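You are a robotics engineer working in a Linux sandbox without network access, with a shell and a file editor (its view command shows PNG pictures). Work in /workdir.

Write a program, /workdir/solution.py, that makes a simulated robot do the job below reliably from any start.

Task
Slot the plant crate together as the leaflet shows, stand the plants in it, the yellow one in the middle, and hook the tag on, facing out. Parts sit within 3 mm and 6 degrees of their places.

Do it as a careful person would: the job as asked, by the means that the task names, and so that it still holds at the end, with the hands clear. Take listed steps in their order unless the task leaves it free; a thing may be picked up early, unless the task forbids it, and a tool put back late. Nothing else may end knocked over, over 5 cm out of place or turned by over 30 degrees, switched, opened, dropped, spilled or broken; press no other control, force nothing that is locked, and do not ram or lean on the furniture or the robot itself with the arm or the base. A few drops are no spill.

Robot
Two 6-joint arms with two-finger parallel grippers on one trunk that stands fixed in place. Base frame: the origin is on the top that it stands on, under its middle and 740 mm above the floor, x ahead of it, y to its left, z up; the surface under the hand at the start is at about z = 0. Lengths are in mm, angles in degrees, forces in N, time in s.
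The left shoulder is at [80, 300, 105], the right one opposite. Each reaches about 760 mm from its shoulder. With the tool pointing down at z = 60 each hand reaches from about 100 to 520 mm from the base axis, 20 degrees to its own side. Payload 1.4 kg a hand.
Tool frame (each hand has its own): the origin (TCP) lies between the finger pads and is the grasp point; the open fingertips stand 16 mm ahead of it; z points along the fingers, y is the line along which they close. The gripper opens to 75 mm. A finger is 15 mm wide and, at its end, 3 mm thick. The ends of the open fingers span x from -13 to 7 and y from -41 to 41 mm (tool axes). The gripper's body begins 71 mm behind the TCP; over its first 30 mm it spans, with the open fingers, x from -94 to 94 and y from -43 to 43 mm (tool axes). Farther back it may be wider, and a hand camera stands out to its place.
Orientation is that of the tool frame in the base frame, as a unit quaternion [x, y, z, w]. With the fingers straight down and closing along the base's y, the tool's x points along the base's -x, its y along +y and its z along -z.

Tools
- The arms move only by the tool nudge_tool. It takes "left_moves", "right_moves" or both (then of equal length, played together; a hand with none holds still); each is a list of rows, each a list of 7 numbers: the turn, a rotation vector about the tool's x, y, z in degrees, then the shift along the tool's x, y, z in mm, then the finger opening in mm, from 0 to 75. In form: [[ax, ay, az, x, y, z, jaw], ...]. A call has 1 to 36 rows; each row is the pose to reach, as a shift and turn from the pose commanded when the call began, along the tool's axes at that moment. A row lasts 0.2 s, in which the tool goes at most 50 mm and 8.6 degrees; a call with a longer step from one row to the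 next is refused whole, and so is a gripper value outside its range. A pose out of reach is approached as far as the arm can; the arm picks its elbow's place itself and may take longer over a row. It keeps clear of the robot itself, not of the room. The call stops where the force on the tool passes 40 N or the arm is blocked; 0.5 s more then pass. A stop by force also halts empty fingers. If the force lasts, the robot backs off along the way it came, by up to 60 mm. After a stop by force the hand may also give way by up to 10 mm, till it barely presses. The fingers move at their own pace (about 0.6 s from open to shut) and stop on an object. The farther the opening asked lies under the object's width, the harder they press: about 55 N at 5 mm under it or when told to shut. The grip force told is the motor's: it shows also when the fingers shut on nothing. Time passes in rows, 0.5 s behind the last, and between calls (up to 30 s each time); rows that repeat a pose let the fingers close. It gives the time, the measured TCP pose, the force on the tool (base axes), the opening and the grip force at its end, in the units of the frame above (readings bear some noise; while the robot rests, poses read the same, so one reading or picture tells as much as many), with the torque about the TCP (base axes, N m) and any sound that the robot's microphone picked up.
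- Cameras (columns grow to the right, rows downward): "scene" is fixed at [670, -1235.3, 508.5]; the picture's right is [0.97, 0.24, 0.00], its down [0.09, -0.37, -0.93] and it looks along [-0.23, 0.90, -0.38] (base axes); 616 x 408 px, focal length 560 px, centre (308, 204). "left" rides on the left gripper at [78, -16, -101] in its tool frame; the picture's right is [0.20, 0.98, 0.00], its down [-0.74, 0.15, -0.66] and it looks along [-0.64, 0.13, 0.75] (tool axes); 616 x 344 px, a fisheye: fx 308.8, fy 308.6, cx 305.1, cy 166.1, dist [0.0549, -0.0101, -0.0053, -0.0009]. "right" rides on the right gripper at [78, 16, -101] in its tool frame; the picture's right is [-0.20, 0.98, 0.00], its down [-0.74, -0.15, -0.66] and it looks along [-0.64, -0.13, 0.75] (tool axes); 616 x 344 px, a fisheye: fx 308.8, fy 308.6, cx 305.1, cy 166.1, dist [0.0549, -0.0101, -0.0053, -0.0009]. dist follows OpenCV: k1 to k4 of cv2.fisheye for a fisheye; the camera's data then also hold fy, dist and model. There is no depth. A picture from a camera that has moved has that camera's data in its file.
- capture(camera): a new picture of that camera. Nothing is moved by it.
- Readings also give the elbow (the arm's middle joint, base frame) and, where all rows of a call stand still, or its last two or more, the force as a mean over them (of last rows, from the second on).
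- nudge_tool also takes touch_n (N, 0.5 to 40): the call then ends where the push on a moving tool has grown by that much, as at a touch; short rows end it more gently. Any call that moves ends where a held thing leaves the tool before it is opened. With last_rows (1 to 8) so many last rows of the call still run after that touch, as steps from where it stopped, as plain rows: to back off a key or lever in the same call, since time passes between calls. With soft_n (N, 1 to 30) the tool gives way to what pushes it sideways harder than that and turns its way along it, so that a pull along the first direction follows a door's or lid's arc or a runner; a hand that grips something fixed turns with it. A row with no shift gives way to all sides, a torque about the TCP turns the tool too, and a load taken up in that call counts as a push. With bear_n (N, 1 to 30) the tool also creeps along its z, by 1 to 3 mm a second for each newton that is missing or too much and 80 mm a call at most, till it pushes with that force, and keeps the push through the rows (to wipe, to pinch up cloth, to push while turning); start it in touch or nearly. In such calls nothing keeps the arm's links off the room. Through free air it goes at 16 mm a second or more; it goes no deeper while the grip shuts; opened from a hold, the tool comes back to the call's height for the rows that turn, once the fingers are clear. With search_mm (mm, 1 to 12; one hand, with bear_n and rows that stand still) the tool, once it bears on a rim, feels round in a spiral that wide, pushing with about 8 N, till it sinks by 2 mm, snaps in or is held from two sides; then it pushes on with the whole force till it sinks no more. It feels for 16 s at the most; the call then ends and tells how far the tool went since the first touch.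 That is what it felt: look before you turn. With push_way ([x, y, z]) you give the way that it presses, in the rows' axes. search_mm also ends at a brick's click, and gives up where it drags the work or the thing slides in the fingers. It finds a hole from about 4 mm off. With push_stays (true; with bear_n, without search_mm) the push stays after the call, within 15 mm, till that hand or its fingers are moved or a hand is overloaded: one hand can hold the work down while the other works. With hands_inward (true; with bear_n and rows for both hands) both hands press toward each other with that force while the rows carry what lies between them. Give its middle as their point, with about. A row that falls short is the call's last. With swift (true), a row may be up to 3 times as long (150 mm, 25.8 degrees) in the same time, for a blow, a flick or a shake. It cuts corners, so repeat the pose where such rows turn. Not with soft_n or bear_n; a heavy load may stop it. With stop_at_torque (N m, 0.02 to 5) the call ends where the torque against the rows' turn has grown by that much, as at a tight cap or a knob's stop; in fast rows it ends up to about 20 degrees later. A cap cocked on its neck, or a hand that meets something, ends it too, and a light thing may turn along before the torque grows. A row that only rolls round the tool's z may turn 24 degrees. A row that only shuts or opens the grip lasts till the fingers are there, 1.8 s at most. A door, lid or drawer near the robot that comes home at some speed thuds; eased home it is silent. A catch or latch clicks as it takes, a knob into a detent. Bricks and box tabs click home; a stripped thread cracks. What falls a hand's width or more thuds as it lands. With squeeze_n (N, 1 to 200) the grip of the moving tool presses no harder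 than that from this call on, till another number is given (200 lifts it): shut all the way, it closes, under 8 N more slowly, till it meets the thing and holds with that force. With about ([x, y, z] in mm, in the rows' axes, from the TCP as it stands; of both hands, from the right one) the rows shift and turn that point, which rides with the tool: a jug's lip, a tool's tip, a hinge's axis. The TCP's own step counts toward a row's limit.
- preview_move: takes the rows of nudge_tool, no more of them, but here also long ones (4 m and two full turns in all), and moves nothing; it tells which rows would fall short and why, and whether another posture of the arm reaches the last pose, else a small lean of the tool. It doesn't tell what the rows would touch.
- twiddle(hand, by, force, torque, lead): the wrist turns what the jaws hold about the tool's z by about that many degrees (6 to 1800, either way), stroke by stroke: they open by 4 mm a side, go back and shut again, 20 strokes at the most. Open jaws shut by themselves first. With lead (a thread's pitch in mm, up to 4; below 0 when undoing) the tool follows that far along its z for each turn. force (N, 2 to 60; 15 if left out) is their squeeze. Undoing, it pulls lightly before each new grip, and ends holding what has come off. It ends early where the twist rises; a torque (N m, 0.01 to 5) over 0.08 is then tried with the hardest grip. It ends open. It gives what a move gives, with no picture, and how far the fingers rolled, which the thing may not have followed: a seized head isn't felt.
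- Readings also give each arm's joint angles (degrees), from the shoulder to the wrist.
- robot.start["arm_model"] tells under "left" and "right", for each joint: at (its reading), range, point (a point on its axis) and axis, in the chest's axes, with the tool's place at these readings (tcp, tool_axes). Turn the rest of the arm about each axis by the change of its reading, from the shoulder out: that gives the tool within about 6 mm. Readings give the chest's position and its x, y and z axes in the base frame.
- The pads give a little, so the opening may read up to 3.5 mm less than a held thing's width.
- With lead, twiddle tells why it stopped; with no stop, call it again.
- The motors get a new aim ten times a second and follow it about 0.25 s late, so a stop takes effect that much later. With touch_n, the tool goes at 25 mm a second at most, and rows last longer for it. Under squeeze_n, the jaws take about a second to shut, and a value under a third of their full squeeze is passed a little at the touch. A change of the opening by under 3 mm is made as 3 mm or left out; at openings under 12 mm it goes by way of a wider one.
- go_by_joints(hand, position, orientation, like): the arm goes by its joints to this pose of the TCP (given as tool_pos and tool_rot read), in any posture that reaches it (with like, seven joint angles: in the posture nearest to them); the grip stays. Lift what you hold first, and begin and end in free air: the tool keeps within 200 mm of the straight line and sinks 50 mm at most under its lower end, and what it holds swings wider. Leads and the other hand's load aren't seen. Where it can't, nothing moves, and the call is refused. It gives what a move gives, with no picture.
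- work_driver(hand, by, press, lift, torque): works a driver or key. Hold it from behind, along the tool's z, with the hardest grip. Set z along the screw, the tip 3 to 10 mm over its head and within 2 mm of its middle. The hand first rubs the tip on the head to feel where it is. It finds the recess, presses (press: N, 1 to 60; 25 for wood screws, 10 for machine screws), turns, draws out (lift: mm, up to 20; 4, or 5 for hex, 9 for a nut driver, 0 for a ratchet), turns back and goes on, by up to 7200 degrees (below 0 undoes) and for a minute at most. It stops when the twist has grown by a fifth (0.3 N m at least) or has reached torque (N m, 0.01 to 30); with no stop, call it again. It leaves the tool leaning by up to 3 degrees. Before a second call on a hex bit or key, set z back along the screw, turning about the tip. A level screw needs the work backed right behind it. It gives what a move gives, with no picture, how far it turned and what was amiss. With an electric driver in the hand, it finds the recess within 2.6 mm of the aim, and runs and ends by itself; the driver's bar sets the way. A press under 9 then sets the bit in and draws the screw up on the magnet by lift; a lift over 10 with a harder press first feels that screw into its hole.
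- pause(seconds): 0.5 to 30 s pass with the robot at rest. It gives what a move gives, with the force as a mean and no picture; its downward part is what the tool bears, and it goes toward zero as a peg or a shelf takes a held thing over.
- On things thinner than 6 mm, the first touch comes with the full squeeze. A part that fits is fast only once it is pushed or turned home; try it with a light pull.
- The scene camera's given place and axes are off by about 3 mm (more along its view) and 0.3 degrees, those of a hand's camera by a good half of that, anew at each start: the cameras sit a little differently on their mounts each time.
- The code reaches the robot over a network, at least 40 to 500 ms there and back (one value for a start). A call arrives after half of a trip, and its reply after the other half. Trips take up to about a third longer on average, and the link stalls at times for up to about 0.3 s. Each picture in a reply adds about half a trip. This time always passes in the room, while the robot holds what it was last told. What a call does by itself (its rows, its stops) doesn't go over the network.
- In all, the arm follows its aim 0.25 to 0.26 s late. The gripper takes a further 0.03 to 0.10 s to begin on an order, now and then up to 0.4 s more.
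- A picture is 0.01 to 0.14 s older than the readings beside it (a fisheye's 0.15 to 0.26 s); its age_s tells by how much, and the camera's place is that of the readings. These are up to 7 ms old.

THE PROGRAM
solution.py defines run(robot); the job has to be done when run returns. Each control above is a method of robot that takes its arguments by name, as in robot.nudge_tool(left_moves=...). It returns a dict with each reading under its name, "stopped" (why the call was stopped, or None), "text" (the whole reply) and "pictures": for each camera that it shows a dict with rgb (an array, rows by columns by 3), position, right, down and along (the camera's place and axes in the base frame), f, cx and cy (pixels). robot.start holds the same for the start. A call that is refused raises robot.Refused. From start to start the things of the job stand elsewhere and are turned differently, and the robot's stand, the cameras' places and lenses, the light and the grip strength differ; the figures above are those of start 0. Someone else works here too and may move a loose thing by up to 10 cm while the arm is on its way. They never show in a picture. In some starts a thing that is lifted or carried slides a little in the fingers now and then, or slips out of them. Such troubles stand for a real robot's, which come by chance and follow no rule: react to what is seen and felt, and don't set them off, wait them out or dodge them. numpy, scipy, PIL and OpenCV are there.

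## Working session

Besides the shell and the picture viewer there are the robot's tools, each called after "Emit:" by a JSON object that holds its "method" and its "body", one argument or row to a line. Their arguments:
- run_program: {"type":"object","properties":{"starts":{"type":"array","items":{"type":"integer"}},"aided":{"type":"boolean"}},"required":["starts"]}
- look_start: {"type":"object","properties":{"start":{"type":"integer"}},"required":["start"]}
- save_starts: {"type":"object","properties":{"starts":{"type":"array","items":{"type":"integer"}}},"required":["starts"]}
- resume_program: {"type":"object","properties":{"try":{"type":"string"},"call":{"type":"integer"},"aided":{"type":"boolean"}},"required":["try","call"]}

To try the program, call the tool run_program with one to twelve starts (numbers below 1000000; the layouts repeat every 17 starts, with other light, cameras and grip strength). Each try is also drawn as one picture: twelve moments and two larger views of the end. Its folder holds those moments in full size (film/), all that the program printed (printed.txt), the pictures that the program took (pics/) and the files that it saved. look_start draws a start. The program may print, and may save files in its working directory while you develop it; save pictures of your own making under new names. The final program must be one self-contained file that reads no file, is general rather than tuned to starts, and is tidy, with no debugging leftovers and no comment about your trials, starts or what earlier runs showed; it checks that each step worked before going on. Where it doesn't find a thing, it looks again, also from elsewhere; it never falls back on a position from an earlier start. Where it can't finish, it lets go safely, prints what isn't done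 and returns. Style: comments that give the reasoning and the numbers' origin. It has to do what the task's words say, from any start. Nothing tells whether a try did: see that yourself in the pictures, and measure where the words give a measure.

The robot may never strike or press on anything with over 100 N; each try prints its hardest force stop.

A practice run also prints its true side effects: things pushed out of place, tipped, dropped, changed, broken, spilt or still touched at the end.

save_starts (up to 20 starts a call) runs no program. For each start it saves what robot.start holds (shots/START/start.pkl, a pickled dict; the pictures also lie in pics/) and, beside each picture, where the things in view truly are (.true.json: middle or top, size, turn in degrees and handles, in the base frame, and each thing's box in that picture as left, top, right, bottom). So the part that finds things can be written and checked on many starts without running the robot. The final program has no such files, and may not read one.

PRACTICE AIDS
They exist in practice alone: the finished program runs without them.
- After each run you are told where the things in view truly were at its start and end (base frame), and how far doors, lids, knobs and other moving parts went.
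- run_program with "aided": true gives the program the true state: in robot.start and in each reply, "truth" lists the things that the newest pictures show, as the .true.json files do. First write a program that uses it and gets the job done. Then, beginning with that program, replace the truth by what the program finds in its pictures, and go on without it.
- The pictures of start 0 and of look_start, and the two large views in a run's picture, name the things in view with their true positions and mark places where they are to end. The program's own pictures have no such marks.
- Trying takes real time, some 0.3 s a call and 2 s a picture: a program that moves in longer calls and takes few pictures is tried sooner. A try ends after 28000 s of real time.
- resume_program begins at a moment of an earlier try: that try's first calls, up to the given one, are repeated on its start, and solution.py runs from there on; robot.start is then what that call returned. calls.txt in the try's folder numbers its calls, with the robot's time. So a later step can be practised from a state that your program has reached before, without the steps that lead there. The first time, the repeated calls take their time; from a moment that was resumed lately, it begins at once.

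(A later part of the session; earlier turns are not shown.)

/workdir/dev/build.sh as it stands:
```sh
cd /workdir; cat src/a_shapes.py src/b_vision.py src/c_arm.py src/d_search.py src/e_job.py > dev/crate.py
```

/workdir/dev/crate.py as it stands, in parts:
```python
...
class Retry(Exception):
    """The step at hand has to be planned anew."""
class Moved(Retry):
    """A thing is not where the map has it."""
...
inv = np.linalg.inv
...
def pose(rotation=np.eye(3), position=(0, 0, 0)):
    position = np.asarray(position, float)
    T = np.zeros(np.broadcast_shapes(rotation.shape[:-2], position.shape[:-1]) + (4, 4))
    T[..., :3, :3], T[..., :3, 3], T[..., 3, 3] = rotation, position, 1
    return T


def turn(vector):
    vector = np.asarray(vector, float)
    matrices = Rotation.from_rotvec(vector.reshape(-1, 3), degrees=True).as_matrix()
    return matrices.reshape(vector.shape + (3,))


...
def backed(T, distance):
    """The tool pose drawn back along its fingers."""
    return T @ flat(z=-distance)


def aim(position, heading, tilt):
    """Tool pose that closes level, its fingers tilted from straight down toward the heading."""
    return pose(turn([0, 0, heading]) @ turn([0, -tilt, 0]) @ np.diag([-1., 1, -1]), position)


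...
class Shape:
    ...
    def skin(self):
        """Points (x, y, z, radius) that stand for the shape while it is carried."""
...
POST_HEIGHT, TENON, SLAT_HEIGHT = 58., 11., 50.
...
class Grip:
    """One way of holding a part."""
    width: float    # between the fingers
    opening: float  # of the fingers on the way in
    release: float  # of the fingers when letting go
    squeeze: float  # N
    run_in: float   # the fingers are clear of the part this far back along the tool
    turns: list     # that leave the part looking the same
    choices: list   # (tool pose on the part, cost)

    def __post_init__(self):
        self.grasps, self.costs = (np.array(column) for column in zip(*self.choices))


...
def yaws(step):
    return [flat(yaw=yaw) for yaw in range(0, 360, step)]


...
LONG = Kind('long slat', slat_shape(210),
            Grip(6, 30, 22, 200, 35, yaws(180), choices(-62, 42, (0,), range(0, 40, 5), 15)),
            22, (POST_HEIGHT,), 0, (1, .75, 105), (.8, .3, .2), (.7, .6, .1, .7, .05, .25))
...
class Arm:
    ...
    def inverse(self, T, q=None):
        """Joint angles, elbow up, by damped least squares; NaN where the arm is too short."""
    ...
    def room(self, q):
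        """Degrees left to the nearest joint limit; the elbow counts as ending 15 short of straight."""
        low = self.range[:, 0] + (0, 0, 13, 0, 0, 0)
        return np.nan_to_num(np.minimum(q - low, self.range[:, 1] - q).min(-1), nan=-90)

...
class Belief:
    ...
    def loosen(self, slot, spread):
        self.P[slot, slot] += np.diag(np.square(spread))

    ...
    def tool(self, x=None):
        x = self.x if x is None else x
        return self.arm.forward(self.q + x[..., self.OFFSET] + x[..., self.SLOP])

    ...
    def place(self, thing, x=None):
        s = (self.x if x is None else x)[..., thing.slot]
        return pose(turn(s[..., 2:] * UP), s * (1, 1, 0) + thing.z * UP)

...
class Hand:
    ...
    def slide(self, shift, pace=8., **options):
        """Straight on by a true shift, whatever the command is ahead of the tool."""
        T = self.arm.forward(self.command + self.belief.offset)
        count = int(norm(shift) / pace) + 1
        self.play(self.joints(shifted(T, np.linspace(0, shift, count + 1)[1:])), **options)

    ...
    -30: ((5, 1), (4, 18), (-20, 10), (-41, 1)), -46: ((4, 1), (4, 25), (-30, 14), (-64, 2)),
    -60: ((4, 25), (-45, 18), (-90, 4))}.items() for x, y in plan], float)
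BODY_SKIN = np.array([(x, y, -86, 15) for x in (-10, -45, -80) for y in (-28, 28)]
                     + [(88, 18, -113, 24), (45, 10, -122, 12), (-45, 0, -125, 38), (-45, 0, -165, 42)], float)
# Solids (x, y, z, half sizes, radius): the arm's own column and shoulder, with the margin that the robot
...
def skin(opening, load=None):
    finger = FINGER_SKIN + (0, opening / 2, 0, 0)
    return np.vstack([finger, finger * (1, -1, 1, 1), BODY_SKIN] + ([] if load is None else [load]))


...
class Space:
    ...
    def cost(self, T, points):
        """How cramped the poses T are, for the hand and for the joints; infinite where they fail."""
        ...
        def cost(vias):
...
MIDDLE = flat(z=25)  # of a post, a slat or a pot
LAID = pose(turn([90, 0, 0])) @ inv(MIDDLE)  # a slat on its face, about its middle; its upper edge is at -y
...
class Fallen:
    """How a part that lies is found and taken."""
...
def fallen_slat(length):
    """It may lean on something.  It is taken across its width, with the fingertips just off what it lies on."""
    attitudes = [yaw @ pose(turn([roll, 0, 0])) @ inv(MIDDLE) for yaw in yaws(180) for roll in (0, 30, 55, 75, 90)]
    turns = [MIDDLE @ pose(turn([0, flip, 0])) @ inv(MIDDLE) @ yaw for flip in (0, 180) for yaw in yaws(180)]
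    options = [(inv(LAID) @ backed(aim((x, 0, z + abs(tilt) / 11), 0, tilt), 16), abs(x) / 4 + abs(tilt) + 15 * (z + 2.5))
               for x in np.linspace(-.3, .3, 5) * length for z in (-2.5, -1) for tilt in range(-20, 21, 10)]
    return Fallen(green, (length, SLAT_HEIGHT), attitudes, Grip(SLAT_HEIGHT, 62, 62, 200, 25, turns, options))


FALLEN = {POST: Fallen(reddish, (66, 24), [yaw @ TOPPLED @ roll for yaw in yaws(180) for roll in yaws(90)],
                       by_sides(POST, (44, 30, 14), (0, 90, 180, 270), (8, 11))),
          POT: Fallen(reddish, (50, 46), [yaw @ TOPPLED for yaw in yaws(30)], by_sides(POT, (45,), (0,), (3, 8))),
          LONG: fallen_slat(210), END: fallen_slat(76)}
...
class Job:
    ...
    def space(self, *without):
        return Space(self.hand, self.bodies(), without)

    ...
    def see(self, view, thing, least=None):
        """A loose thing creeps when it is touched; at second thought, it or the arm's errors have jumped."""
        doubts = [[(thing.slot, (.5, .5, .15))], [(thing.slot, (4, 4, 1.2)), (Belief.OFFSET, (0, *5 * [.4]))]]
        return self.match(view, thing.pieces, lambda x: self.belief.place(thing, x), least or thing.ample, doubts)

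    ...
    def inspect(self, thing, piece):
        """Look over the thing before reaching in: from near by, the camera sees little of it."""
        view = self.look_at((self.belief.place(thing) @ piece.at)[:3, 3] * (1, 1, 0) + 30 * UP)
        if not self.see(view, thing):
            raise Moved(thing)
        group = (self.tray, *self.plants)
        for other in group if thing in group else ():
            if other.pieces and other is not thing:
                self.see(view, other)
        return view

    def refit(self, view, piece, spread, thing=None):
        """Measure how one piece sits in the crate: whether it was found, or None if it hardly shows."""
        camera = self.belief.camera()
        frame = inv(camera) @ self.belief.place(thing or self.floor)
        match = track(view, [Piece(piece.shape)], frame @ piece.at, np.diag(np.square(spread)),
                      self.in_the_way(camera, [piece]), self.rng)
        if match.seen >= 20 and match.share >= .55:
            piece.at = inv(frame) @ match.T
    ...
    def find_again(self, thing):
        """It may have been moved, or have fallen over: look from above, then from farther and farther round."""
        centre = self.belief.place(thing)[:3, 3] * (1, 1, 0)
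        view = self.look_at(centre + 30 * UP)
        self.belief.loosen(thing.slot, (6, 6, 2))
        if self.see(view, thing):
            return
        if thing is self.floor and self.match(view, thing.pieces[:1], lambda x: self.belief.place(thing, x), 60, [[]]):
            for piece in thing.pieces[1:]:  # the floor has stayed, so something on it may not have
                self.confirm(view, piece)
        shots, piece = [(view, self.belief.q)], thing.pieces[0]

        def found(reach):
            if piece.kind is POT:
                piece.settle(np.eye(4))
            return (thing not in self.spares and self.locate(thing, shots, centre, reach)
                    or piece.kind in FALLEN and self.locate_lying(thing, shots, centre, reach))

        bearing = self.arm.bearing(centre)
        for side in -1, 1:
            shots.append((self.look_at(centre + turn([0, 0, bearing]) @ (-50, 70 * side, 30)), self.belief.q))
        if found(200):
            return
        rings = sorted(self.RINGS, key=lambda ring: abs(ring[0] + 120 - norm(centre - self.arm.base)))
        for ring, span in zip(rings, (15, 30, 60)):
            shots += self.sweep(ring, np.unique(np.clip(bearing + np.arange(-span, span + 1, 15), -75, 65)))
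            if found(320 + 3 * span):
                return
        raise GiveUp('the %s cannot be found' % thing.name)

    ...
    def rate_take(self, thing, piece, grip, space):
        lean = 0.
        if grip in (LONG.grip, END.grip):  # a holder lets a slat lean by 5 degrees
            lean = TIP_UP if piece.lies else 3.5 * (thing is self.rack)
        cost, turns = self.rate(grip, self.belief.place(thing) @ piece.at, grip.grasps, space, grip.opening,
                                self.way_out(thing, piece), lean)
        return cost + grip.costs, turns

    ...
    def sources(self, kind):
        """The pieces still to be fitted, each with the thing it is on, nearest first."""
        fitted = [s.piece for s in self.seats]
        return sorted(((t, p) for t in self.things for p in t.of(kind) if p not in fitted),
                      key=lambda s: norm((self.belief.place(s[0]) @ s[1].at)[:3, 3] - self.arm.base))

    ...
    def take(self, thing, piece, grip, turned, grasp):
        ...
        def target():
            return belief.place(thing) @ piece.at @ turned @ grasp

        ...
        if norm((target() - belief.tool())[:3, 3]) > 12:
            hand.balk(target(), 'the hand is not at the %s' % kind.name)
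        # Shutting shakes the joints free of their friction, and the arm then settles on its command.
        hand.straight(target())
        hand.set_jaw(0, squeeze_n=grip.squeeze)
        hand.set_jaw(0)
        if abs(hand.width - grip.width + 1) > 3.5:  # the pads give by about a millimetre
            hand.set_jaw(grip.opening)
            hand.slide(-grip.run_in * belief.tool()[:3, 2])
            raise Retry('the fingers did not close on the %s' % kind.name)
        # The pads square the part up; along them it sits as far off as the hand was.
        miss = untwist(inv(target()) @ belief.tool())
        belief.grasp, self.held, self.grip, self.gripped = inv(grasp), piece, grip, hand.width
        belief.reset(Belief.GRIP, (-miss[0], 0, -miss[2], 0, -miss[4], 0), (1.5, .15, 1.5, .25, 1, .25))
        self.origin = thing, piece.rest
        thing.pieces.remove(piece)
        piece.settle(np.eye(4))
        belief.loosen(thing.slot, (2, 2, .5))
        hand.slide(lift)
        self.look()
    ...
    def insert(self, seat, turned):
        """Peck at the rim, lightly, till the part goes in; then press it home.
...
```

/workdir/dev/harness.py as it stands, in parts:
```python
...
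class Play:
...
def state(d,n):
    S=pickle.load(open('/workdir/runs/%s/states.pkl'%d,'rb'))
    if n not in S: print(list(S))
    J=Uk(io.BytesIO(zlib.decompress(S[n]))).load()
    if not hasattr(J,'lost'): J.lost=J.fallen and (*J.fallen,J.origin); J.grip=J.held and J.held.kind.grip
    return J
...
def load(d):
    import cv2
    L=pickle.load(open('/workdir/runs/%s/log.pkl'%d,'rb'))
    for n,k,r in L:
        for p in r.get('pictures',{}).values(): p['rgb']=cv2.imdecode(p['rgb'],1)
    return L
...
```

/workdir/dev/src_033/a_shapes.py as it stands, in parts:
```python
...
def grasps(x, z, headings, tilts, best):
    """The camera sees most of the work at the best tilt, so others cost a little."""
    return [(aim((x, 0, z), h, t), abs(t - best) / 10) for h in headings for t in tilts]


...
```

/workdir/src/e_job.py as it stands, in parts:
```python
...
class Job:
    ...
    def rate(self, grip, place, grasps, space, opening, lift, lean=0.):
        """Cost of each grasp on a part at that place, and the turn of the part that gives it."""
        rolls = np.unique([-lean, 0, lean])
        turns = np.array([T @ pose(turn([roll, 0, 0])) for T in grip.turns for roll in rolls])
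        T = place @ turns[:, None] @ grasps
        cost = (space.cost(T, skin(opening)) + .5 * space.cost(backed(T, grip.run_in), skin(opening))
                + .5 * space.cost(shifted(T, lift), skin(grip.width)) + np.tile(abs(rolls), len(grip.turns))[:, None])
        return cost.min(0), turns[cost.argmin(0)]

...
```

```bash
cd /workdir && cut -c1-190 runs/035_start10/detail.txt | head -70; cat dev/pics.py dev/ov.py dev/show.py
```

```text
[2]   see timber board n227 0.74 d0 [229.6 -70.3 -51.2] off [ 0.  -0.3 -0.2 -1.9 -0.6 -0.1] 
[2]   refit long slat n127 0.33 d15 [ 0. 60.  8.  0.  0.  0.] FAIL False
[2] SAY Trying again: the loose part is not where it was
[2] FIND loose part
[4]   see loose part n75 0.14 d0 [281.8 -25.    0. ] off [ 0.  -0.3 -0.2 -1.9 -0.6 -0.1] FAIL False
[8] locate_lying True [233.6 -64.2   0. ] 10.849794910400902 [  0.    0.    0.   38.5  79.2 107.9]
[10]   see loose part n53 0.91 d0 [234.3 -64.4  -1. ] off [ 0.2 -0.3 -0.1 -1.9 -0.5 -0.2] 
[10] TAKE long slat loose part [0. 0.] heading -51 tilt 90 t 311.9 cpu 18
[12]   see loose part n114 0.96 d4 [236.1 -64.9  -0.5] off [ 0.3 -1.  -0.5 -1.3 -0.6  0.1] 
[15]   see loose part n106 0.95 d6 [235.2 -63.5  -0.6] off [ 0.2 -0.3 -0.4 -1.6 -0.4  0.2] 
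[20] SAY Trying again: the fingers did not close on the long slat
[25]   see loose part n47 0.90 d3 [235.2 -63.2  -0.6] off [ 0.2 -0.1 -0.5 -2.5  0.1  0.6] 
[25] TAKE long slat loose part [0. 0.] heading -51 tilt 90 t 338.2 cpu 20
[27]   see loose part n105 0.95 d5 [235.8 -63.1  -0.5] off [ 0.2 -0.7 -0.8 -1.9 -0.7  0.5] 
[30]   see loose part n105 0.90 d6 [235.2 -62.6  -0.5] off [ 0.1  0.3 -1.  -1.9 -0.4  0.3] 
[30] SAY Trying again: the hand is not at the long slat
[35]   see loose part n75 0.94 d2 [234.9 -62.4  -0.5] off [ 0.1  0.2 -0.9 -2.3 -0.   1. ] 
[35] TAKE long slat loose part [0. 0.] heading 132 tilt 90 t 359.1 cpu 23
[37]   see loose part n84 0.90 d0 [234.8 -62.4  -0.4] off [ 0.1  0.2 -0.7 -2.4  0.1  0.7] 
[40]   see loose part n116 0.89 d1 [234.6 -62.3  -0.5] off [ 0.1  0.4 -0.8 -2.5 -0.1  0.5] 
[45] SAY Trying again: the fingers did not close on the long slat
[50]   see loose part n64 0.68 d1 [234.7 -62.1  -0.7] off [ 0.1  0.8 -0.4 -2.5  0.8  0.4] 
[50] TAKE long slat loose part [0. 0.] heading 132 tilt 90 t 384.4 cpu 26
[52]   see loose part n69 0.58 d4 [240.5 -60.4  -0.8] off [ 0.1  0.5 -0.3 -1.9  0.1  0.9] 
[55]   see loose part n121 0.60 d2 [242.2 -60.7  -1. ] off [ 0.1  0.2 -0.3 -1.8  0.6  0.2] 
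[60] SAY Trying again: the fingers did not close on the long slat
[65]   see loose part n85 0.62 d5 [244.1 -63.5  -0.9] off [ 0.1  1.4  0.6 -2.3 -0.   0. ] 
[65] TAKE long slat loose part [0. 0.] heading 129 tilt 90 t 413.7 cpu 32
[67]   see loose part n59 0.81 d4 [246.6 -61.5  -1.3] off [ 0.2  1.  -0.2 -2.6 -0.4  0.2] 
[70]   see loose part n109 0.69 d1 [247.2 -60.   -1.6] off [ 0.2  0.1  0.4 -3.1 -0.4 -0. ] 
[75] SAY Trying again: the fingers did not close on the long slat
[80]   see loose part n79 0.68 d1 [247.8 -60.6  -1.8] off [ 0.2  0.3  0.6 -3.1 -0.1 -0.5] 
[80] TAKE long slat loose part [0. 0.] heading 129 tilt 90 t 442.1 cpu 36
[82]   see loose part n109 0.68 d6 [248.4 -58.9  -2.5] off [ 0.2  0.4  1.1 -2.1 -1.1  0. ] 
[85]   see loose part n95 0.53 d5 [250.4 -58.4  -2.4] off [ 0.3 -1.   2.6 -2.9 -0.8 -0.2] 
[90] SAY Trying again: the fingers did not close on the long slat
[95]   see loose part n79 0.71 d0 [250.5 -58.4  -2.6] off [ 0.3 -0.9  2.6 -3.  -0.6 -0.5] 
[95] TAKE long slat loose part [0. 0.] heading 129 tilt 90 t 471.1 cpu 41
[97]   see loose part n88 0.59 d1 [251.4 -60.7  -2.6] off [ 0.3 -0.5  2.8 -3.2 -1.  -0.3] 
[100]   see loose part n122 0.55 d1 [252.9 -59.5  -2.6] off [ 0.3 -1.4  3.4 -3.6 -0.8 -0.5] 
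[105] SAY Trying again: the fingers did not close on the long slat
[110]   see loose part n84 0.64 d2 [253.1 -57.8  -2.9] off [ 0.3 -0.9  3.3 -4.2 -0.1 -0.1] 
[110] TAKE long slat loose part [0. 0.] heading 129 tilt 90 t 499.8 cpu 46
[112]   see loose part n88 0.61 d2 [253.4 -57.2  -3.2] off [ 0.3 -0.6  3.2 -4.3 -0.7  0.1] 
[115]   see loose part n119 0.69 d0 [253.7 -57.2  -3.1] off [ 0.3 -1.1  3.5 -4.4 -0.6 -0.1] 
[120] SAY Trying again: the fingers did not close on the long slat
[125]   see loose part n90 0.67 d1 [253.7 -56.3  -3.2] off [ 0.3 -0.7  3.7 -4.3 -0.1  0.2] 
[125] TAKE long slat loose part [0. 0.] heading 129 tilt 90 t 527.5 cpu 51
[127]   see loose part n87 0.64 d2 [254.4 -55.6  -3.4] off [ 0.3 -0.7  3.2 -4.6 -0.8  0.3] 
[130]   see loose part n122 0.69 d0 [254.7 -55.8  -3.4] off [ 0.3 -0.7  3.2 -4.4 -0.6  0.2] 
[135] SAY Trying again: the fingers did not close on the long slat
[140]   see loose part n93 0.59 d0 [254.6 -54.9  -3.4] off [ 0.3 -0.4  3.4 -4.2 -0.   0.4] 
[140] TAKE long slat loose part [0. 0.] heading 129 tilt 90 t 556.2 cpu 57
[142]   see loose part n85 0.62 d3 [256.  -58.5  -3.7] off [ 0.3 -0.2  3.2 -4.7 -0.6  0.6] 
[145]   see loose part n119 0.70 d1 [257.4 -58.8  -3.6] off [ 0.3 -0.8  3.5 -4.9 -0.2  0.3] 
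[150] SAY Trying again: the fingers did not close on the long slat
[155]   see loose part n70 0.64 d5 [252.6 -57.8  -3.6] off [ 0.3 -0.9  2.9 -5.8  0.7  0.8] 
[155] TAKE long slat loose part [0. 0.] heading 129 tilt 90 t 585.6 cpu 63
[157]   see loose part n100 0.86 d18 [261.5 -49.8  -4. ] off [ 0.4 -2.5  3.3 -4.2  1.3  1.3] 
[160]   see loose part n104 0.83 d14 [256.6 -46.8  -4.5] off [ 0.4 -0.4  1.7 -3.3  0.1  1.3] 
[165] SAY Trying again: the fingers did not close on the long slat
[170]   see loose part n90 0.66 d0 [259.1 -47.2  -4.9] off [ 0.4  0.3  1.9 -4.8  0.5  1.4] 
[170] TAKE long slat loose part [0. 0.] heading 129 tilt 90 t 613.2 cpu 66
[172]   see loose part n61 0.67 d7 [260.3 -45.3  -5.9] off [ 0.5  0.4  2.2 -3.7 -0.4  1.9] 
[175]   see loose part n69 0.58 d6 [265.4 -48.1  -6.8] off [ 0.5 -0.5  1.9 -4.  -0.6  1.9] 
[175] SAY Trying again: the hand is not at the long slat
[180]   see loose part n73 0.42 d0 [265.4 -48.1  -6.8] off [ 0.5 -0.5  1.9 -4.  -0.6  1.9] FAIL False
[180] SAY Trying again: the loose part is not where it was
[180] SAY Stopped: too many attempts at one part
[181] end t 639.9 cpu 72
import sys; sys.path.insert(0,'/workdir/dev')
import harness as H, numpy as np, cv2
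L=H.load(sys.argv[1]); cols=int(sys.argv[2]); ims=[]
for c in sys.argv[3:]:
    im=list(L[int(c)][2]['pictures'].values())[0]['rgb'][...,::-1].copy(); cv2.putText(im,c,(5,20),0,.6,(0,255,255),2); ims.append(im)
while len(ims)%cols: ims.append(0*ims[0])
cv2.imwrite('/workdir/v/p.png',np.vstack([np.hstack(ims[i:i+cols]) for i in range(0,len(ims),cols)]))
# python3 dev/ov.py RUN out.png scale cols [crop=x0,y0,x1,y1] [raw] calls...
import sys,pickle,cv2,numpy as np,os
d,out,scale,cols=sys.argv[1],sys.argv[2],float(sys.argv[3]),int(sys.argv[4])
rest=sys.argv[5:]; crop=(0,0,616,344); raw='raw' in rest; both='both' in rest; gain=1
for a in rest:
    if a.startswith('crop='): crop=tuple(map(int,a[5:].split(',')))
    if a.startswith('gain='): gain=float(a[5:])
calls=[int(a) for a in rest if a.isdigit()]
L=pickle.load(open('/workdir/runs/%s/log.pkl'%d,'rb'))
f='/workdir/runs/%s/ov.pkl'%d
OV=pickle.load(open(f,'rb')) if os.path.exists(f) else []
ims=[]
for c in calls:
  while L[c][0]!='capture': c+=1
  for mode in ((0,1) if both else (0,) if raw else (1,)):
    p=list(L[c][2]['pictures'].values())[0]
    im=cv2.imdecode(p['rgb'],1)[:,:,::-1][crop[1]:crop[3],crop[0]:crop[2]]
    im=(255*(im/255.)**(1/gain)).astype(np.uint8)
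    im=np.ascontiguousarray(cv2.resize(im,None,fx=scale,fy=scale,interpolation=cv2.INTER_CUBIC))
    if mode:
      for n,px,found,share in OV:
        if n==c:
            for (x,y),ok in zip((px-crop[:2]+.5)*scale-.5,found): cv2.circle(im,(int(round(x)),int(round(y))),1 if scale>2.5 else 0,(0,255,0) if ok else (0,0,255),-1)
    cv2.putText(im,str(c),(3,14),0,.5,(255,255,255),1)
    ims.append(im)
while len(ims)%cols: ims.append(0*ims[0])
cv2.imwrite('/workdir/v/'+out,np.vstack([np.hstack(ims[i:i+cols]) for i in range(0,len(ims),cols)]))
import sys; sys.path.insert(0,'/workdir/dev')
import harness as H, numpy as np
L=H.load(sys.argv[1])
for i in range(int(sys.argv[2]),min(len(L),int(sys.argv[3])+1)):
    n,k,r=L[i]
    kk={a:(len(b) if a.endswith('moves') else b) for a,b in k.items()}
    last=np.round(k['right_moves'][-1],1).tolist() if 'right_moves' in k else ''
    print(i,n,kk,last,'->',r.get('time'),r.get('right_tool_pos'),'w',r.get('right_width'),'g',r.get('right_gripper_force'),'F',r.get('right_contact_force'),r.get('stopped'))
    if len(sys.argv)>4: print(r['text'])
```

View /workdir/runs/035_start10/film.png

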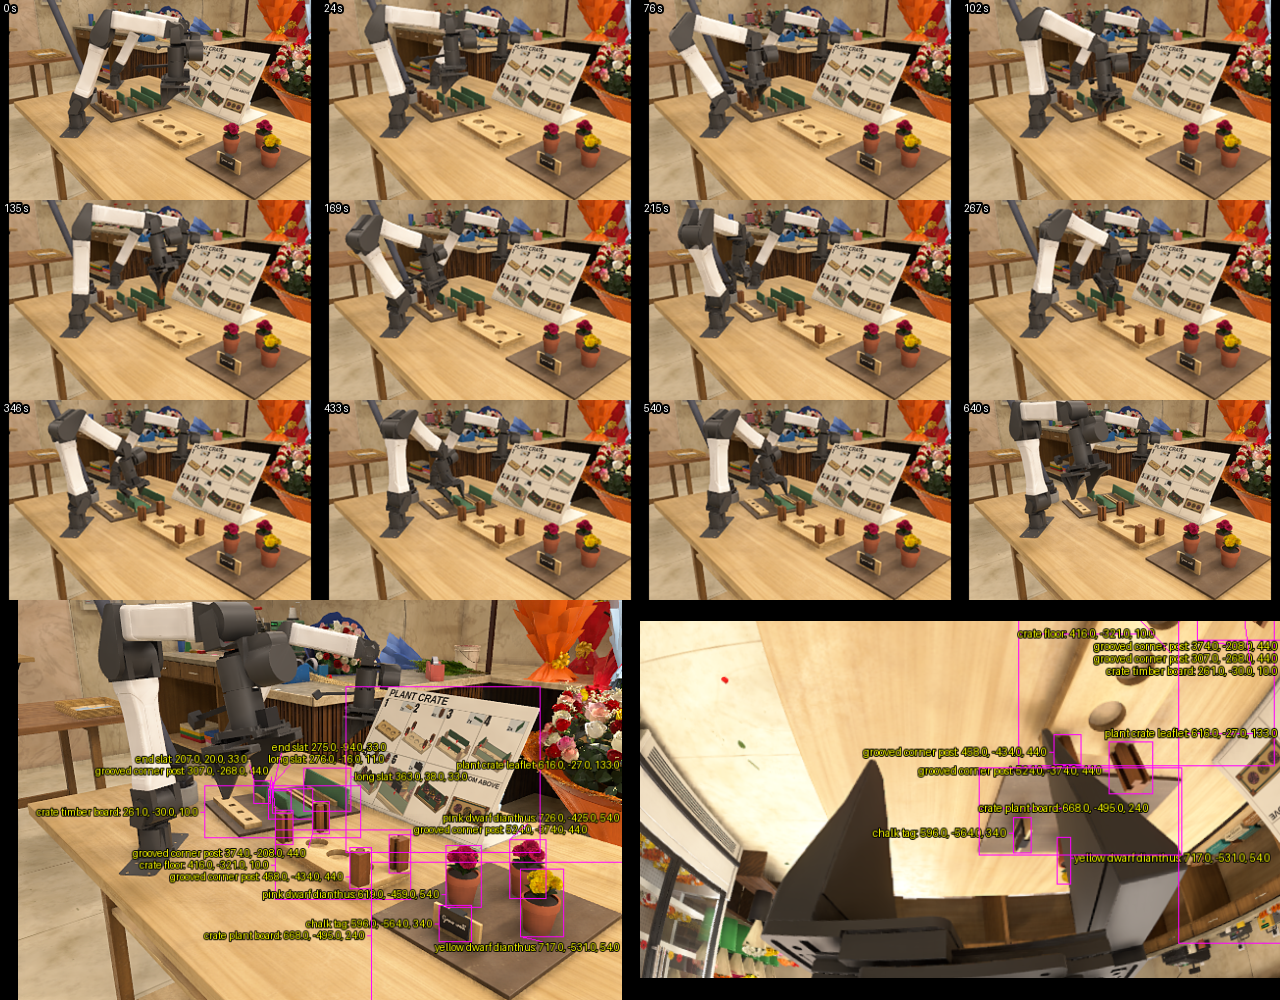

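```bash
cd /workdir && python dev/ov.py 035_start10 a.png 1 2 10 12 15 27 30 40 && python dev/show.py 035_start10 11 31 | cut -c1-230
```

```text
11 nudge_tool {'right_moves': 16} [-8.1, -12.0, 105.9, -46.7, 0.9, 18.4, 62.0] -> 316.2 [240.1, -64.4, 113.9] w 61.9 g 0.1 F [1.1, 1.1, 0.8] None
12 capture {'camera': 'right'}  -> None None w None g None F None None
13 nudge_tool {'right_moves': 5} [0.4, -0.0, -0.7, -1.8, -17.1, 64.4, 62.0] -> 318.2 [241.7, -64.6, 49.9] w 61.9 g 0.0 F [0.8, 0.8, 2.6] None
14 nudge_tool {'right_moves': 16} [0.0, 0.0, 0.0, 0.4, 0.6, 24.8, 62.0] -> 322.0 [252.3, -54.6, 34.8] w 61.9 g 0.1 F [-0.5, -0.4, 5.3] None
15 capture {'camera': 'right'}  -> None None w None g None F None None
16 nudge_tool {'right_moves': 5} [-0.5, 0.2, -0.0, 2.7, 1.4, -3.4, 62.0] -> 323.9 [251.6, -53.1, 35.1] w 61.9 g 0.1 F [0.9, -0.8, 2.1] None
17 nudge_tool {'right_moves': 3, 'squeeze_n': 200} [-0.0, -0.0, 0.0, 0.0, 0.0, -0.0, 0.0] -> 325.7 [248.6, -55.8, 32.8] w 0.0 g 37.4 F [0.3, -2.3, 2.0] None
18 nudge_tool {'right_moves': 3} [-0.0, -0.0, 0.0, 0.0, 0.0, -0.0, 0.0] -> 326.9 [248.6, -55.9, 32.7] w 0.0 g 37.6 F [0.1, -1.0, 2.1] None
19 nudge_tool {'right_moves': 3} [-0.0, -0.0, 0.0, 0.0, 0.0, -0.0, 62.0] -> 328.5 [255.3, -48.9, 38.4] w 61.9 g 0.1 F [0.4, -0.7, 2.1] None
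20 nudge_tool {'right_moves': 5} [-0.0, -0.0, -0.0, -0.5, -2.2, -24.8, 62.0] -> 330.1 [241.7, -63.4, 48.9] w 61.9 g 0.1 F [0.9, -1.0, -1.1] None
21 nudge_tool {'right_moves': 2} [-0.4, 0.1, 0.1, -0.1, 2.4, 2.0, 62.0] -> 331.1 [242.1, -63.2, 48.9] w 61.9 g 0.0 F [-0.8, 0.0, 0.7] None
22 nudge_tool {'right_moves': 7} [-0.0, -0.0, -0.0, -0.5, -1.2, -44.8, 62.0] -> 333.1 [231.3, -72.2, 88.9] w 61.9 g 0.0 F [0.2, 0.0, -0.3] None
23 nudge_tool {'right_moves': 3} [-0.0, 0.0, 0.0, -0.1, 6.0, -20.5, 62.0] -> 334.4 [231.3, -71.8, 110.1] w 61.9 g 0.1 F [0.4, 0.0, -1.7] None
24 nudge_tool {'right_moves': 16} [8.3, 12.3, -105.1, -13.9, -26.6, -24.0, 75.0] -> 338.2 [215.0, -102.5, 128.9] w 74.9 g 0.0 F [-0.6, -1.0, -1.2] None
25 capture {'camera': 'right'}  -> None None w None g None F None None
26 nudge_tool {'right_moves': 16} [-7.6, -10.9, 104.5, -41.3, 4.6, 19.0, 62.0] -> 343.7 [235.6, -63.9, 112.3] w 61.9 g 0.0 F [1.3, 2.4, 0.7] None
27 capture {'camera': 'right'}  -> None None w None g None F None None
28 nudge_tool {'right_moves': 5} [0.2, -0.8, 0.1, -2.5, -15.9, 64.5, 62.0] -> 346.4 [239.6, -63.5, 50.8] w 61.9 g 0.0 F [-0.9, 0.9, 2.0] None
29 nudge_tool {'right_moves': 16} [0.0, 0.0, 0.0, 0.4, 0.8, 24.7, 62.0] -> 350.3 [250.1, -53.7, 35.6] w 61.9 g 0.1 F [0.5, 0.4, 6.3] None
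30 capture {'camera': 'right'}  -> None None w None g None F None None
31 nudge_tool {'right_moves': 4} [-2.8, 0.7, 0.2, 3.0, 13.3, -10.9, 62.0] -> 351.9 [249.3, -53.3, 36.2] w 61.9 g 0.0 F [-1.7, -2.0, -1.3] None
```

View /workdir/v/a.png

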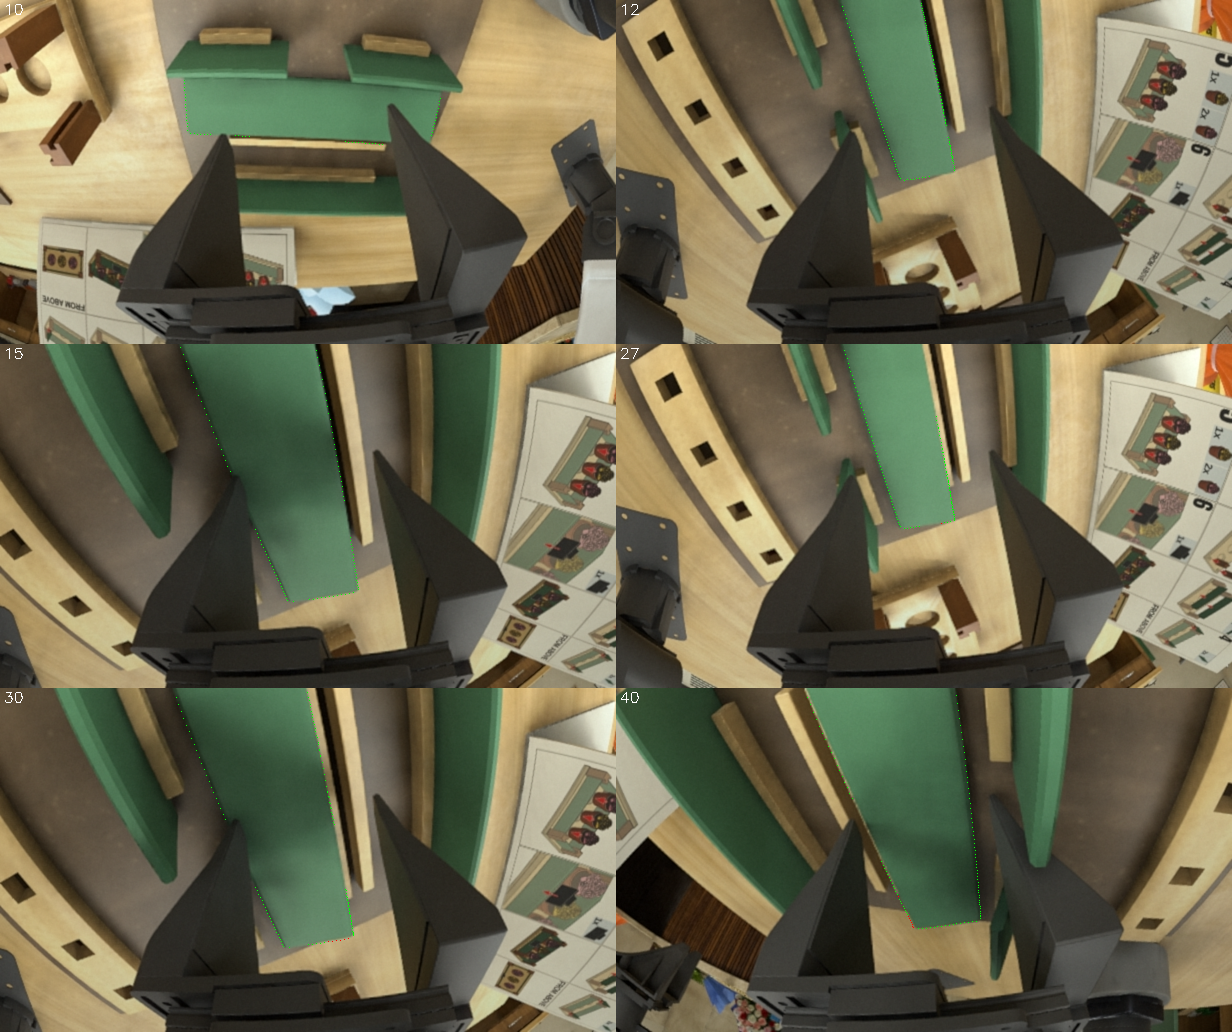

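```bash
cd /workdir && python - <<'E'
import sys; sys.path.insert(0,'dev'); from ed import *
sub('c_arm',"""    -60: ((4, 25), (-45, 18), (-90, 4))}.items() for x, y in plan], float)
""","""    -60: ((4, 25), (-45, 18), (-90, 4))}.items() for x, y in plan]
    + [(0, 3, 0, 3), (-2, 6, -15, 6), (-4, 9, -30, 9), (-8, 12, -46, 12)])  # balls inside, so no slat fits between
""")
cut('d_search',"    options = [(inv(LAID) @ backed(aim((x, 0, z + abs(tilt)","    return Fallen(green","""    options = [(inv(LAID) @ backed(aim((x, 0, z + abs(tilt) / 11), 0, tilt), 16),
                abs(x) / 8 + abs(tilt) / 2 + 15 * (z + 2.5))
               for x in np.linspace(-1, 1, 5) * (length / 2 - 9) for z in (-2.5, -1) for tilt in range(-24, 49, 12)]
""")
sub('e_job',"""            hand.slide(-grip.run_in * belief.tool()[:3, 2])
            raise Retry('the fingers did not close on the %s' % kind.name)
""","""            hand.slide(-grip.run_in * belief.tool()[:3, 2])
            hand.shunned.append(target())
            raise Moved(thing)
""")
sub('e_job',"""        if not self.see(view, thing):
            raise Moved(thing)
        group = (self.tray, *self.plants)
        for other in group if thing in group else ():
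            if other.pieces and other is not thing:
                self.see(view, other)
        return view
""","""        if not self.see(view, thing):
            raise Moved(thing)
        self.see_neighbours(view, thing)
        return view

    def see_neighbours(self, view, thing):
        \"\"\"What the hand has to pass on its way to the thing.\"\"\"
        if thing in self.spares:
            neighbours = self.rack, self.floor, self.tray
        else:
            neighbours = () if thing in (self.rack, self.floor) else (self.tray, *self.plants)
        for other in neighbours:
            if other.pieces and other is not thing:
                self.see(view, other)
""")
sub('e_job',"""        self.belief.loosen(thing.slot, (6, 6, 2))
        if self.see(view, thing):
            return
""","""        self.belief.loosen(thing.slot, (6, 6, 2))
        if thing in self.spares:  # it may have rolled or tipped, which following it would not show
            self.see_neighbours(view, thing)
        elif self.see(view, thing):
            return
""")
E
sh dev/build.sh; cat > /tmp/t.py <<'E'
import sys; sys.path.insert(0,'/workdir/dev')
import harness as H, crate as C, numpy as np, pickle
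from crate import *
L=H.load('035_start10'); H.R=H.Play(L)
S=pickle.load(open('/workdir/runs/035_start10/states.pkl','rb')); print(list(S))
for n in (10,25):
    J=H.state('035_start10',n)
    for t,p in J.sources(LONG):
        if p.lies:
            T=inv(J.belief.place(J.rack))@J.belief.place(t)@p.at; print(np.round(T,2))
            g=FALLEN[LONG].grip; cost,turns=J.rate_take(t,p,g,J.space(p))
            for i in np.argsort(cost)[:8]:
                G=LAID@g.grasps[i]; W=T@turns[i]@g.grasps[i]
                print(np.round(cost[i]),np.round(g.costs[i]),G[:3,3],'rack pos',W[:3,3],'z',np.round(W[:3,2],2))
E
python /tmp/t.py
```

```text
[10, 25, 35, 50, 65, 80, 95, 110, 125, 140, 155, 170, 'end']
[[-1.  -0.   0.  -1.2]
 [ 0.  -0.3  0.9  7.6]
 [ 0.   0.9  0.3 10.8]
 [ 0.   0.   0.   1. ]]
93.0 22.0 [ 0.  0. 15.] rack pos [-0.6 26.9 32.6] z [ 0.   0.3 -0.9]
93.0 46.0 [102.5   0.   15.8] rack pos [-103.1   29.2   33.9] z [ 0.4  0.3 -0.9]
95.0 40.0 [99.3  0.  15.7] rack pos [-99.9  29.1  33.9] z [ 0.2  0.3 -0.9]
95.0 28.0 [-3.3  0.  15.7] rack pos [ 2.7 26.6 33.3] z [-0.2  0.3 -0.9]
97.0 24.0 [102.5   0.   14.3] rack pos [-103.1   29.6   32.5] z [ 0.4  0.3 -0.9]
98.0 18.0 [99.3  0.  14.2] rack pos [-99.9  29.6  32.4] z [ 0.2  0.3 -0.9]
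103.0 6.0 [-3.3  0.  14.2] rack pos [ 2.7 27.1 31.9] z [-0.2  0.3 -0.9]
104.0 0.0 [ 0.   0.  13.5] rack pos [-0.6 27.4 31.2] z [ 0.   0.3 -0.9]
[[-1.  -0.   0.  -1.5]
 [ 0.  -0.3  0.9  8.5]
 [ 0.   0.9  0.3 10.8]
 [ 0.   0.   0.   1. ]]
92.0 22.0 [ 0.  0. 15.] rack pos [-1.  27.9 32.6] z [ 0.   0.3 -0.9]
93.0 46.0 [102.5   0.   15.8] rack pos [-103.5   29.5   33.9] z [ 0.4  0.3 -0.9]
94.0 28.0 [-3.3  0.  15.7] rack pos [ 2.3 27.6 33.3] z [-0.2  0.3 -0.9]
94.0 40.0 [99.3  0.  15.7] rack pos [-100.3   29.4   33.9] z [ 0.2  0.3 -0.9]
97.0 24.0 [102.5   0.   14.3] rack pos [-103.5   29.9   32.5] z [ 0.4  0.3 -0.9]
98.0 18.0 [99.3  0.  14.2] rack pos [-100.3   29.9   32.4] z [ 0.2  0.3 -0.9]
99.0 0.0 [ 0.   0.  13.5] rack pos [-1.  28.3 31.2] z [ 0.   0.3 -0.9]
101.0 6.0 [-3.3  0.  14.2] rack pos [ 2.3 28.  31.9] z [-0.2  0.3 -0.9]
```

```bash
cd /workdir && cat >> /tmp/t.py <<'E'
sp=J.space(p if p.lies else [q for _,q in J.sources(LONG) if q.lies][0])
t,p=[(t,q) for t,q in J.sources(LONG) if q.lies][0]
P=J.belief.place(t)@p.at
for tu in g.turns:
  for i,gr in enumerate(g.grasps):
    G=LAID@gr; W=P@tu@gr
    if G[0,3]>90 and (LAID@gr@[0,0,16,1])[2]>-1 or abs(G[0,3])<1:
        gaps=sp.gaps(W,skin(58)); R=inv(J.belief.place(J.rack))@W
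        if R[2,2]<0: print(np.round(R[:3,3]),np.round(R[:3,2],1),'room',np.round(J.arm.room(J.arm.inverse(W))),{j:round(float(x),1) for j,x in enumerate(gaps) if x<12})
print([(j,np.round(s[1][:6]).tolist()) for j,s in enumerate(sp.solids) if 9<=j<30])
E
python /tmp/t.py | tail -32
```

```text
93.0 46.0 [102.5   0.   15.8] rack pos [-103.1   29.2   33.9] z [ 0.4  0.3 -0.9]
95.0 40.0 [99.3  0.  15.7] rack pos [-99.9  29.1  33.9] z [ 0.2  0.3 -0.9]
95.0 28.0 [-3.3  0.  15.7] rack pos [ 2.7 26.6 33.3] z [-0.2  0.3 -0.9]
97.0 24.0 [102.5   0.   14.3] rack pos [-103.1   29.6   32.5] z [ 0.4  0.3 -0.9]
98.0 18.0 [99.3  0.  14.2] rack pos [-99.9  29.6  32.4] z [ 0.2  0.3 -0.9]
103.0 6.0 [-3.3  0.  14.2] rack pos [ 2.7 27.1 31.9] z [-0.2  0.3 -0.9]
104.0 0.0 [ 0.   0.  13.5] rack pos [-0.6 27.4 31.2] z [ 0.   0.3 -0.9]
[[-1.  -0.   0.  -1.5]
 [ 0.  -0.3  0.9  8.5]
 [ 0.   0.9  0.3 10.8]
 [ 0.   0.   0.   1. ]]
92.0 22.0 [ 0.  0. 15.] rack pos [-1.  27.9 32.6] z [ 0.   0.3 -0.9]
93.0 46.0 [102.5   0.   15.8] rack pos [-103.5   29.5   33.9] z [ 0.4  0.3 -0.9]
94.0 28.0 [-3.3  0.  15.7] rack pos [ 2.3 27.6 33.3] z [-0.2  0.3 -0.9]
94.0 40.0 [99.3  0.  15.7] rack pos [-100.3   29.4   33.9] z [ 0.2  0.3 -0.9]
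97.0 24.0 [102.5   0.   14.3] rack pos [-103.5   29.9   32.5] z [ 0.4  0.3 -0.9]
98.0 18.0 [99.3  0.  14.2] rack pos [-100.3   29.9   32.4] z [ 0.2  0.3 -0.9]
99.0 0.0 [ 0.   0.  13.5] rack pos [-1.  28.3 31.2] z [ 0.   0.3 -0.9]
101.0 6.0 [-3.3  0.  14.2] rack pos [ 2.3 28.  31.9] z [-0.2  0.3 -0.9]
[-1. 28. 31.] [ 0.   0.3 -1. ] room 49.0 {14: -1.1, 16: 6.9, 17: 5.6, 25: -0.8, 34: 6.9}
[-1. 28. 33.] [ 0.   0.3 -1. ] room 49.0 {14: 0.3, 16: 7.8, 17: 7.1, 25: -1.2, 34: 8.3}
[-103.   30.   32.] [ 0.4  0.3 -0.9] room 26.0 {14: -0.8, 25: 10.0, 34: 7.2}
[-103.   29.   34.] [ 0.4  0.3 -0.9] room 25.0 {14: 0.6, 25: 9.9, 34: 8.6}
[-100.   29.   34.] [ 0.2  0.3 -0.9] room 37.0 {14: 0.7, 25: 4.1, 34: 8.7}
[-94.  29.  34.] [-0.2  0.3 -0.9] room 55.0 {14: 0.9, 21: 8.1, 25: -7.3, 34: 8.9}
[-1. 28. 31.] [ 0.   0.3 -1. ] room 21.0 {14: -1.1, 16: 6.9, 17: 5.6, 26: 1.2, 34: 6.9}
[-1. 28. 33.] [ 0.   0.3 -1. ] room 21.0 {14: 0.3, 16: 7.8, 17: 7.1, 26: 1.2, 34: 8.3}
[101.  26.  31.] [-0.4  0.3 -0.9] room 47.0 {10: 11.4, 11: -9.9, 14: -2.0, 23: 11.0, 26: 5.7, 34: 6.0}
[101.  26.  33.] [-0.4  0.3 -0.9] room 46.0 {10: 11.0, 11: -8.5, 14: -0.5, 23: 10.6, 26: 5.7, 34: 7.5}
[98. 26. 33.] [-0.2  0.3 -0.9] room 47.0 {10: 8.2, 11: 1.2, 14: -0.4, 23: 10.4, 26: -0.7, 34: 7.6}
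[92. 26. 33.] [ 0.2  0.3 -0.9] room 33.0 {14: -0.1, 23: 3.7, 26: -10.9, 34: 7.9}
[(9, [0.0, 0.0, 10.0, 126.0, 59.0, 10.0]), (10, [0.0, 0.0, 24.0, 12.0, 12.0, 34.0]), (11, [0.0, 0.0, 24.0, 12.0, 12.0, 34.0]), (12, [0.0, 0.0, 24.0, 12.0, 12.0, 34.0]), (13, [0.0, 0.0, 24.0, 12.0, 12.0, 34.0]), (14, [0.0, 0.0, 4.0, 120.0, 150.0, 4.0]), (15, [0.0, -110.0, 14.0, 105.0, 20.0, 6.0]), (16, [0.0, 52.0, 14.0, 70.0, 4.0, 6.0]), (17, [0.0, 68.0, 14.0, 70.0, 4.0, 6.0]), (18, [0.0, 112.0, 14.0, 70.0, 4.0, 6.0]), (19, [0.0, 128.0, 14.0, 70.0, 4.0, 6.0]), (20, [-58.0, -28.0, 14.0, 25.0, 4.0, 6.0]), (21, [-58.0, -12.0, 14.0, 25.0, 4.0, 6.0]), (22, [58.0, -28.0, 14.0, 25.0, 4.0, 6.0]), (23, [58.0, -12.0, 14.0, 25.0, 4.0, 6.0]), (24, [0.0, 0.0, 25.0, 105.0, 3.0, 25.0]), (25, [0.0, 0.0, 25.0, 38.0, 3.0, 25.0]), (26, [0.0, 0.0, 25.0, 38.0, 3.0, 25.0]), (27, [0.0, 0.0, 4.0, 120.0, 150.0, 4.0]), (28, [0.0, -100.0, 28.0, 40.0, 3.0, 20.0]), (29, [0.0, 0.0, -14.0, 25.0, 7.0, 17.0])]
```

```bash
cd /workdir && python - <<'E'
import sys; sys.path.insert(0,'dev'); from ed import *
cut('d_search','''    """It may lean on something.''',"FALLEN = {",'''    """It may lean on something.  It is taken across its width, the fingertips brushing what it lies on."""
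    attitudes = [yaw @ pose(turn([roll, 0, 0])) @ inv(MIDDLE) for yaw in yaws(180) for roll in (0, 30, 55, 75, 90)]
    turns = [MIDDLE @ pose(turn([0, flip, 0])) @ inv(MIDDLE) @ yaw for flip in (0, 180) for yaw in yaws(180)]
    options = [(inv(LAID) @ backed(aim((x, 0, abs(tilt) / 11 - 4.5), 0, tilt), 16), abs(x) / 8 + abs(tilt) / 2)
               for x in np.linspace(-1, 1, 5) * (length / 2 - 9) for tilt in range(-24, 49, 12)]
    edges = Grip(SLAT_HEIGHT, 61, 61, 200, 25, turns, options, brush=7)
    return Fallen(green, (length, SLAT_HEIGHT), attitudes, edges)


''')
sub('a_shapes',"""    choices: list   # (tool pose on the part, cost)
""","""    choices: list   # (tool pose on the part, cost)
    brush: float = 0.  # so much of the fingertips may touch things
""")
sub('e_job',"        T = place @ turns[:, None] @ grasps\n","        T = backed(place @ turns[:, None] @ grasps, grip.brush)\n")
E
sh dev/build.sh; python /tmp/t.py | head -26
```

```text
[10, 25, 35, 50, 65, 80, 95, 110, 125, 140, 155, 170, 'end']
[[-1.  -0.   0.  -1.2]
 [ 0.  -0.3  0.9  7.6]
 [ 0.   0.9  0.3 10.8]
 [ 0.   0.   0.   1. ]]
25.0 6.0 [-3.3  0.  12.2] rack pos [ 2.7 27.7 30. ] z [-0.2  0.3 -0.9]
32.0 24.0 [102.5   0.   12.3] rack pos [-103.1   30.2   30.6] z [ 0.4  0.3 -0.9]
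33.0 18.0 [99.3  0.  12.2] rack pos [-99.9  30.2  30.5] z [ 0.2  0.3 -0.9]
35.0 0.0 [ 0.   0.  11.5] rack pos [-0.6 28.  29.3] z [ 0.   0.3 -0.9]
57.0 24.0 [-102.5    0.    12.3] rack pos [101.9  25.3  29.5] z [-0.4  0.3 -0.9]
inf 24.0 [-89.5   0.   12.3] rack pos [88.9 25.6 29.5] z [ 0.4  0.3 -0.9]
inf 12.0 [-96.    0.   11.5] rack pos [95.4 25.7 28.7] z [ 0.   0.3 -0.9]
inf 18.0 [-92.7   0.   12.2] rack pos [92.1 25.5 29.5] z [ 0.2  0.3 -0.9]
[[-1.  -0.   0.  -1.5]
 [ 0.  -0.3  0.9  8.5]
 [ 0.   0.9  0.3 10.8]
 [ 0.   0.   0.   1. ]]
24.0 6.0 [-3.3  0.  12.2] rack pos [ 2.3 28.6 30. ] z [-0.2  0.3 -0.9]
32.0 24.0 [102.5   0.   12.3] rack pos [-103.5   30.5   30.6] z [ 0.4  0.3 -0.9]
33.0 0.0 [ 0.   0.  11.5] rack pos [-1.  28.9 29.3] z [ 0.   0.3 -0.9]
33.0 18.0 [99.3  0.  12.2] rack pos [-100.3   30.5   30.5] z [ 0.2  0.3 -0.9]
77.0 24.0 [-102.5    0.    12.3] rack pos [101.5  26.8  29.5] z [-0.4  0.3 -0.9]
inf 24.0 [-89.5   0.   12.3] rack pos [88.5 27.  29.5] z [ 0.4  0.3 -0.9]
inf 12.0 [-96.    0.   11.5] rack pos [95.  27.2 28.7] z [ 0.   0.3 -0.9]
inf 18.0 [-92.7   0.   12.2] rack pos [91.7 27.  29.5] z [ 0.2  0.3 -0.9]
[-1. 29. 29.] [ 0.   0.3 -1. ] room 49.0 {14: -3.0, 16: 5.9, 17: 3.6, 25: -0.9, 34: 5.0}
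```

Emit:
{"method": "resume_program", "body": {
  "try": "028_start10",
  "call": 173
}}

```text
start 10: the program ran to its end; ended at 750 s after 224 calls; force stops 0; side effects: none; picture: runs/036_start10/film.png
truly, at the start (base frame, mm): crate floor middle [416.0, -321.0, 10.0], turned -48.0 degrees; grooved corner post middle [87.0, -78.0, 44.0], turned -51.0 degrees; grooved corner post middle [119.0, -119.0, 44.0], turned 39.0 degrees; grooved corner post middle [152.0, -160.0, 44.0], turned 39.0 degrees; grooved corner post middle [184.0, -200.0, 44.0], turned -51.0 degrees; long slat middle [315.0, 4.0, 33.0], turned -51.0 degrees; long slat middle [268.0, -33.0, 33.0], turned -51.0 degrees; end slat middle [170.0, -38.0, 33.0], turned -51.0 degrees; end slat middle [242.0, -129.0, 33.0], turned -51.0 degrees; pink dwarf dianthus middle [619.0, -459.0, 54.0], turned 44.0 degrees; yellow dwarf dianthus middle [717.0, -531.0, 54.0], turned 114.0 degrees; pink dwarf dianthus middle [726.0, -425.0, 54.0], turned -176.0 degrees; chalk tag middle [596.0, -564.0, 34.0], turned -46.0 degrees; crate timber board middle [221.0, -71.0, 10.0], turned -51.0 degrees; plant crate leaflet middle [616.0, -27.0, 133.0], turned -48.0 degrees; crate plant board middle [668.0, -495.0, 24.0], turned -46.0 degrees
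truly, at the end (base frame, mm): crate floor middle [416.0, -321.0, 10.0], turned -48.0 degrees; grooved corner post middle [525.0, -374.0, 44.0], turned 132.0 degrees; grooved corner post middle [374.0, -208.0, 44.0], turned -138.0 degrees; grooved corner post middle [459.0, -434.0, 44.0], turned 42.0 degrees; grooved corner post middle [308.0, -268.0, 44.0], turned -51.0 degrees; long slat middle [382.0, -353.0, 45.0], turned 132.0 degrees; long slat middle [452.0, -290.0, 45.0], turned -48.0 degrees; end slat middle [164.0, -26.0, 33.0], turned -52.0 degrees; end slat middle [243.0, -129.0, 33.0], turned -52.0 degrees; pink dwarf dianthus middle [619.0, -459.0, 54.0], turned 44.0 degrees; yellow dwarf dianthus middle [717.0, -531.0, 54.0], turned 114.0 degrees; pink dwarf dianthus middle [726.0, -425.0, 54.0], turned -176.0 degrees; chalk tag middle [596.0, -564.0, 34.0], turned -46.0 degrees; plant crate leaflet middle [616.0, -27.0, 133.0], turned -48.0 degrees; crate timber board middle [221.0, -70.0, 10.0], turned -52.0 degrees; crate plant board middle [668.0, -495.0, 24.0], turned -46.0 degrees
Trying again: the loose part is not where it was
Trying again: the crate floor is not where it was
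Trying again: a long slat is not in its place
Trying again: the loose part is not where it was
Trying again: a part has slipped
Trying again: the loose part is not where it was
Trying again: the long slat does not go home
parts done
```

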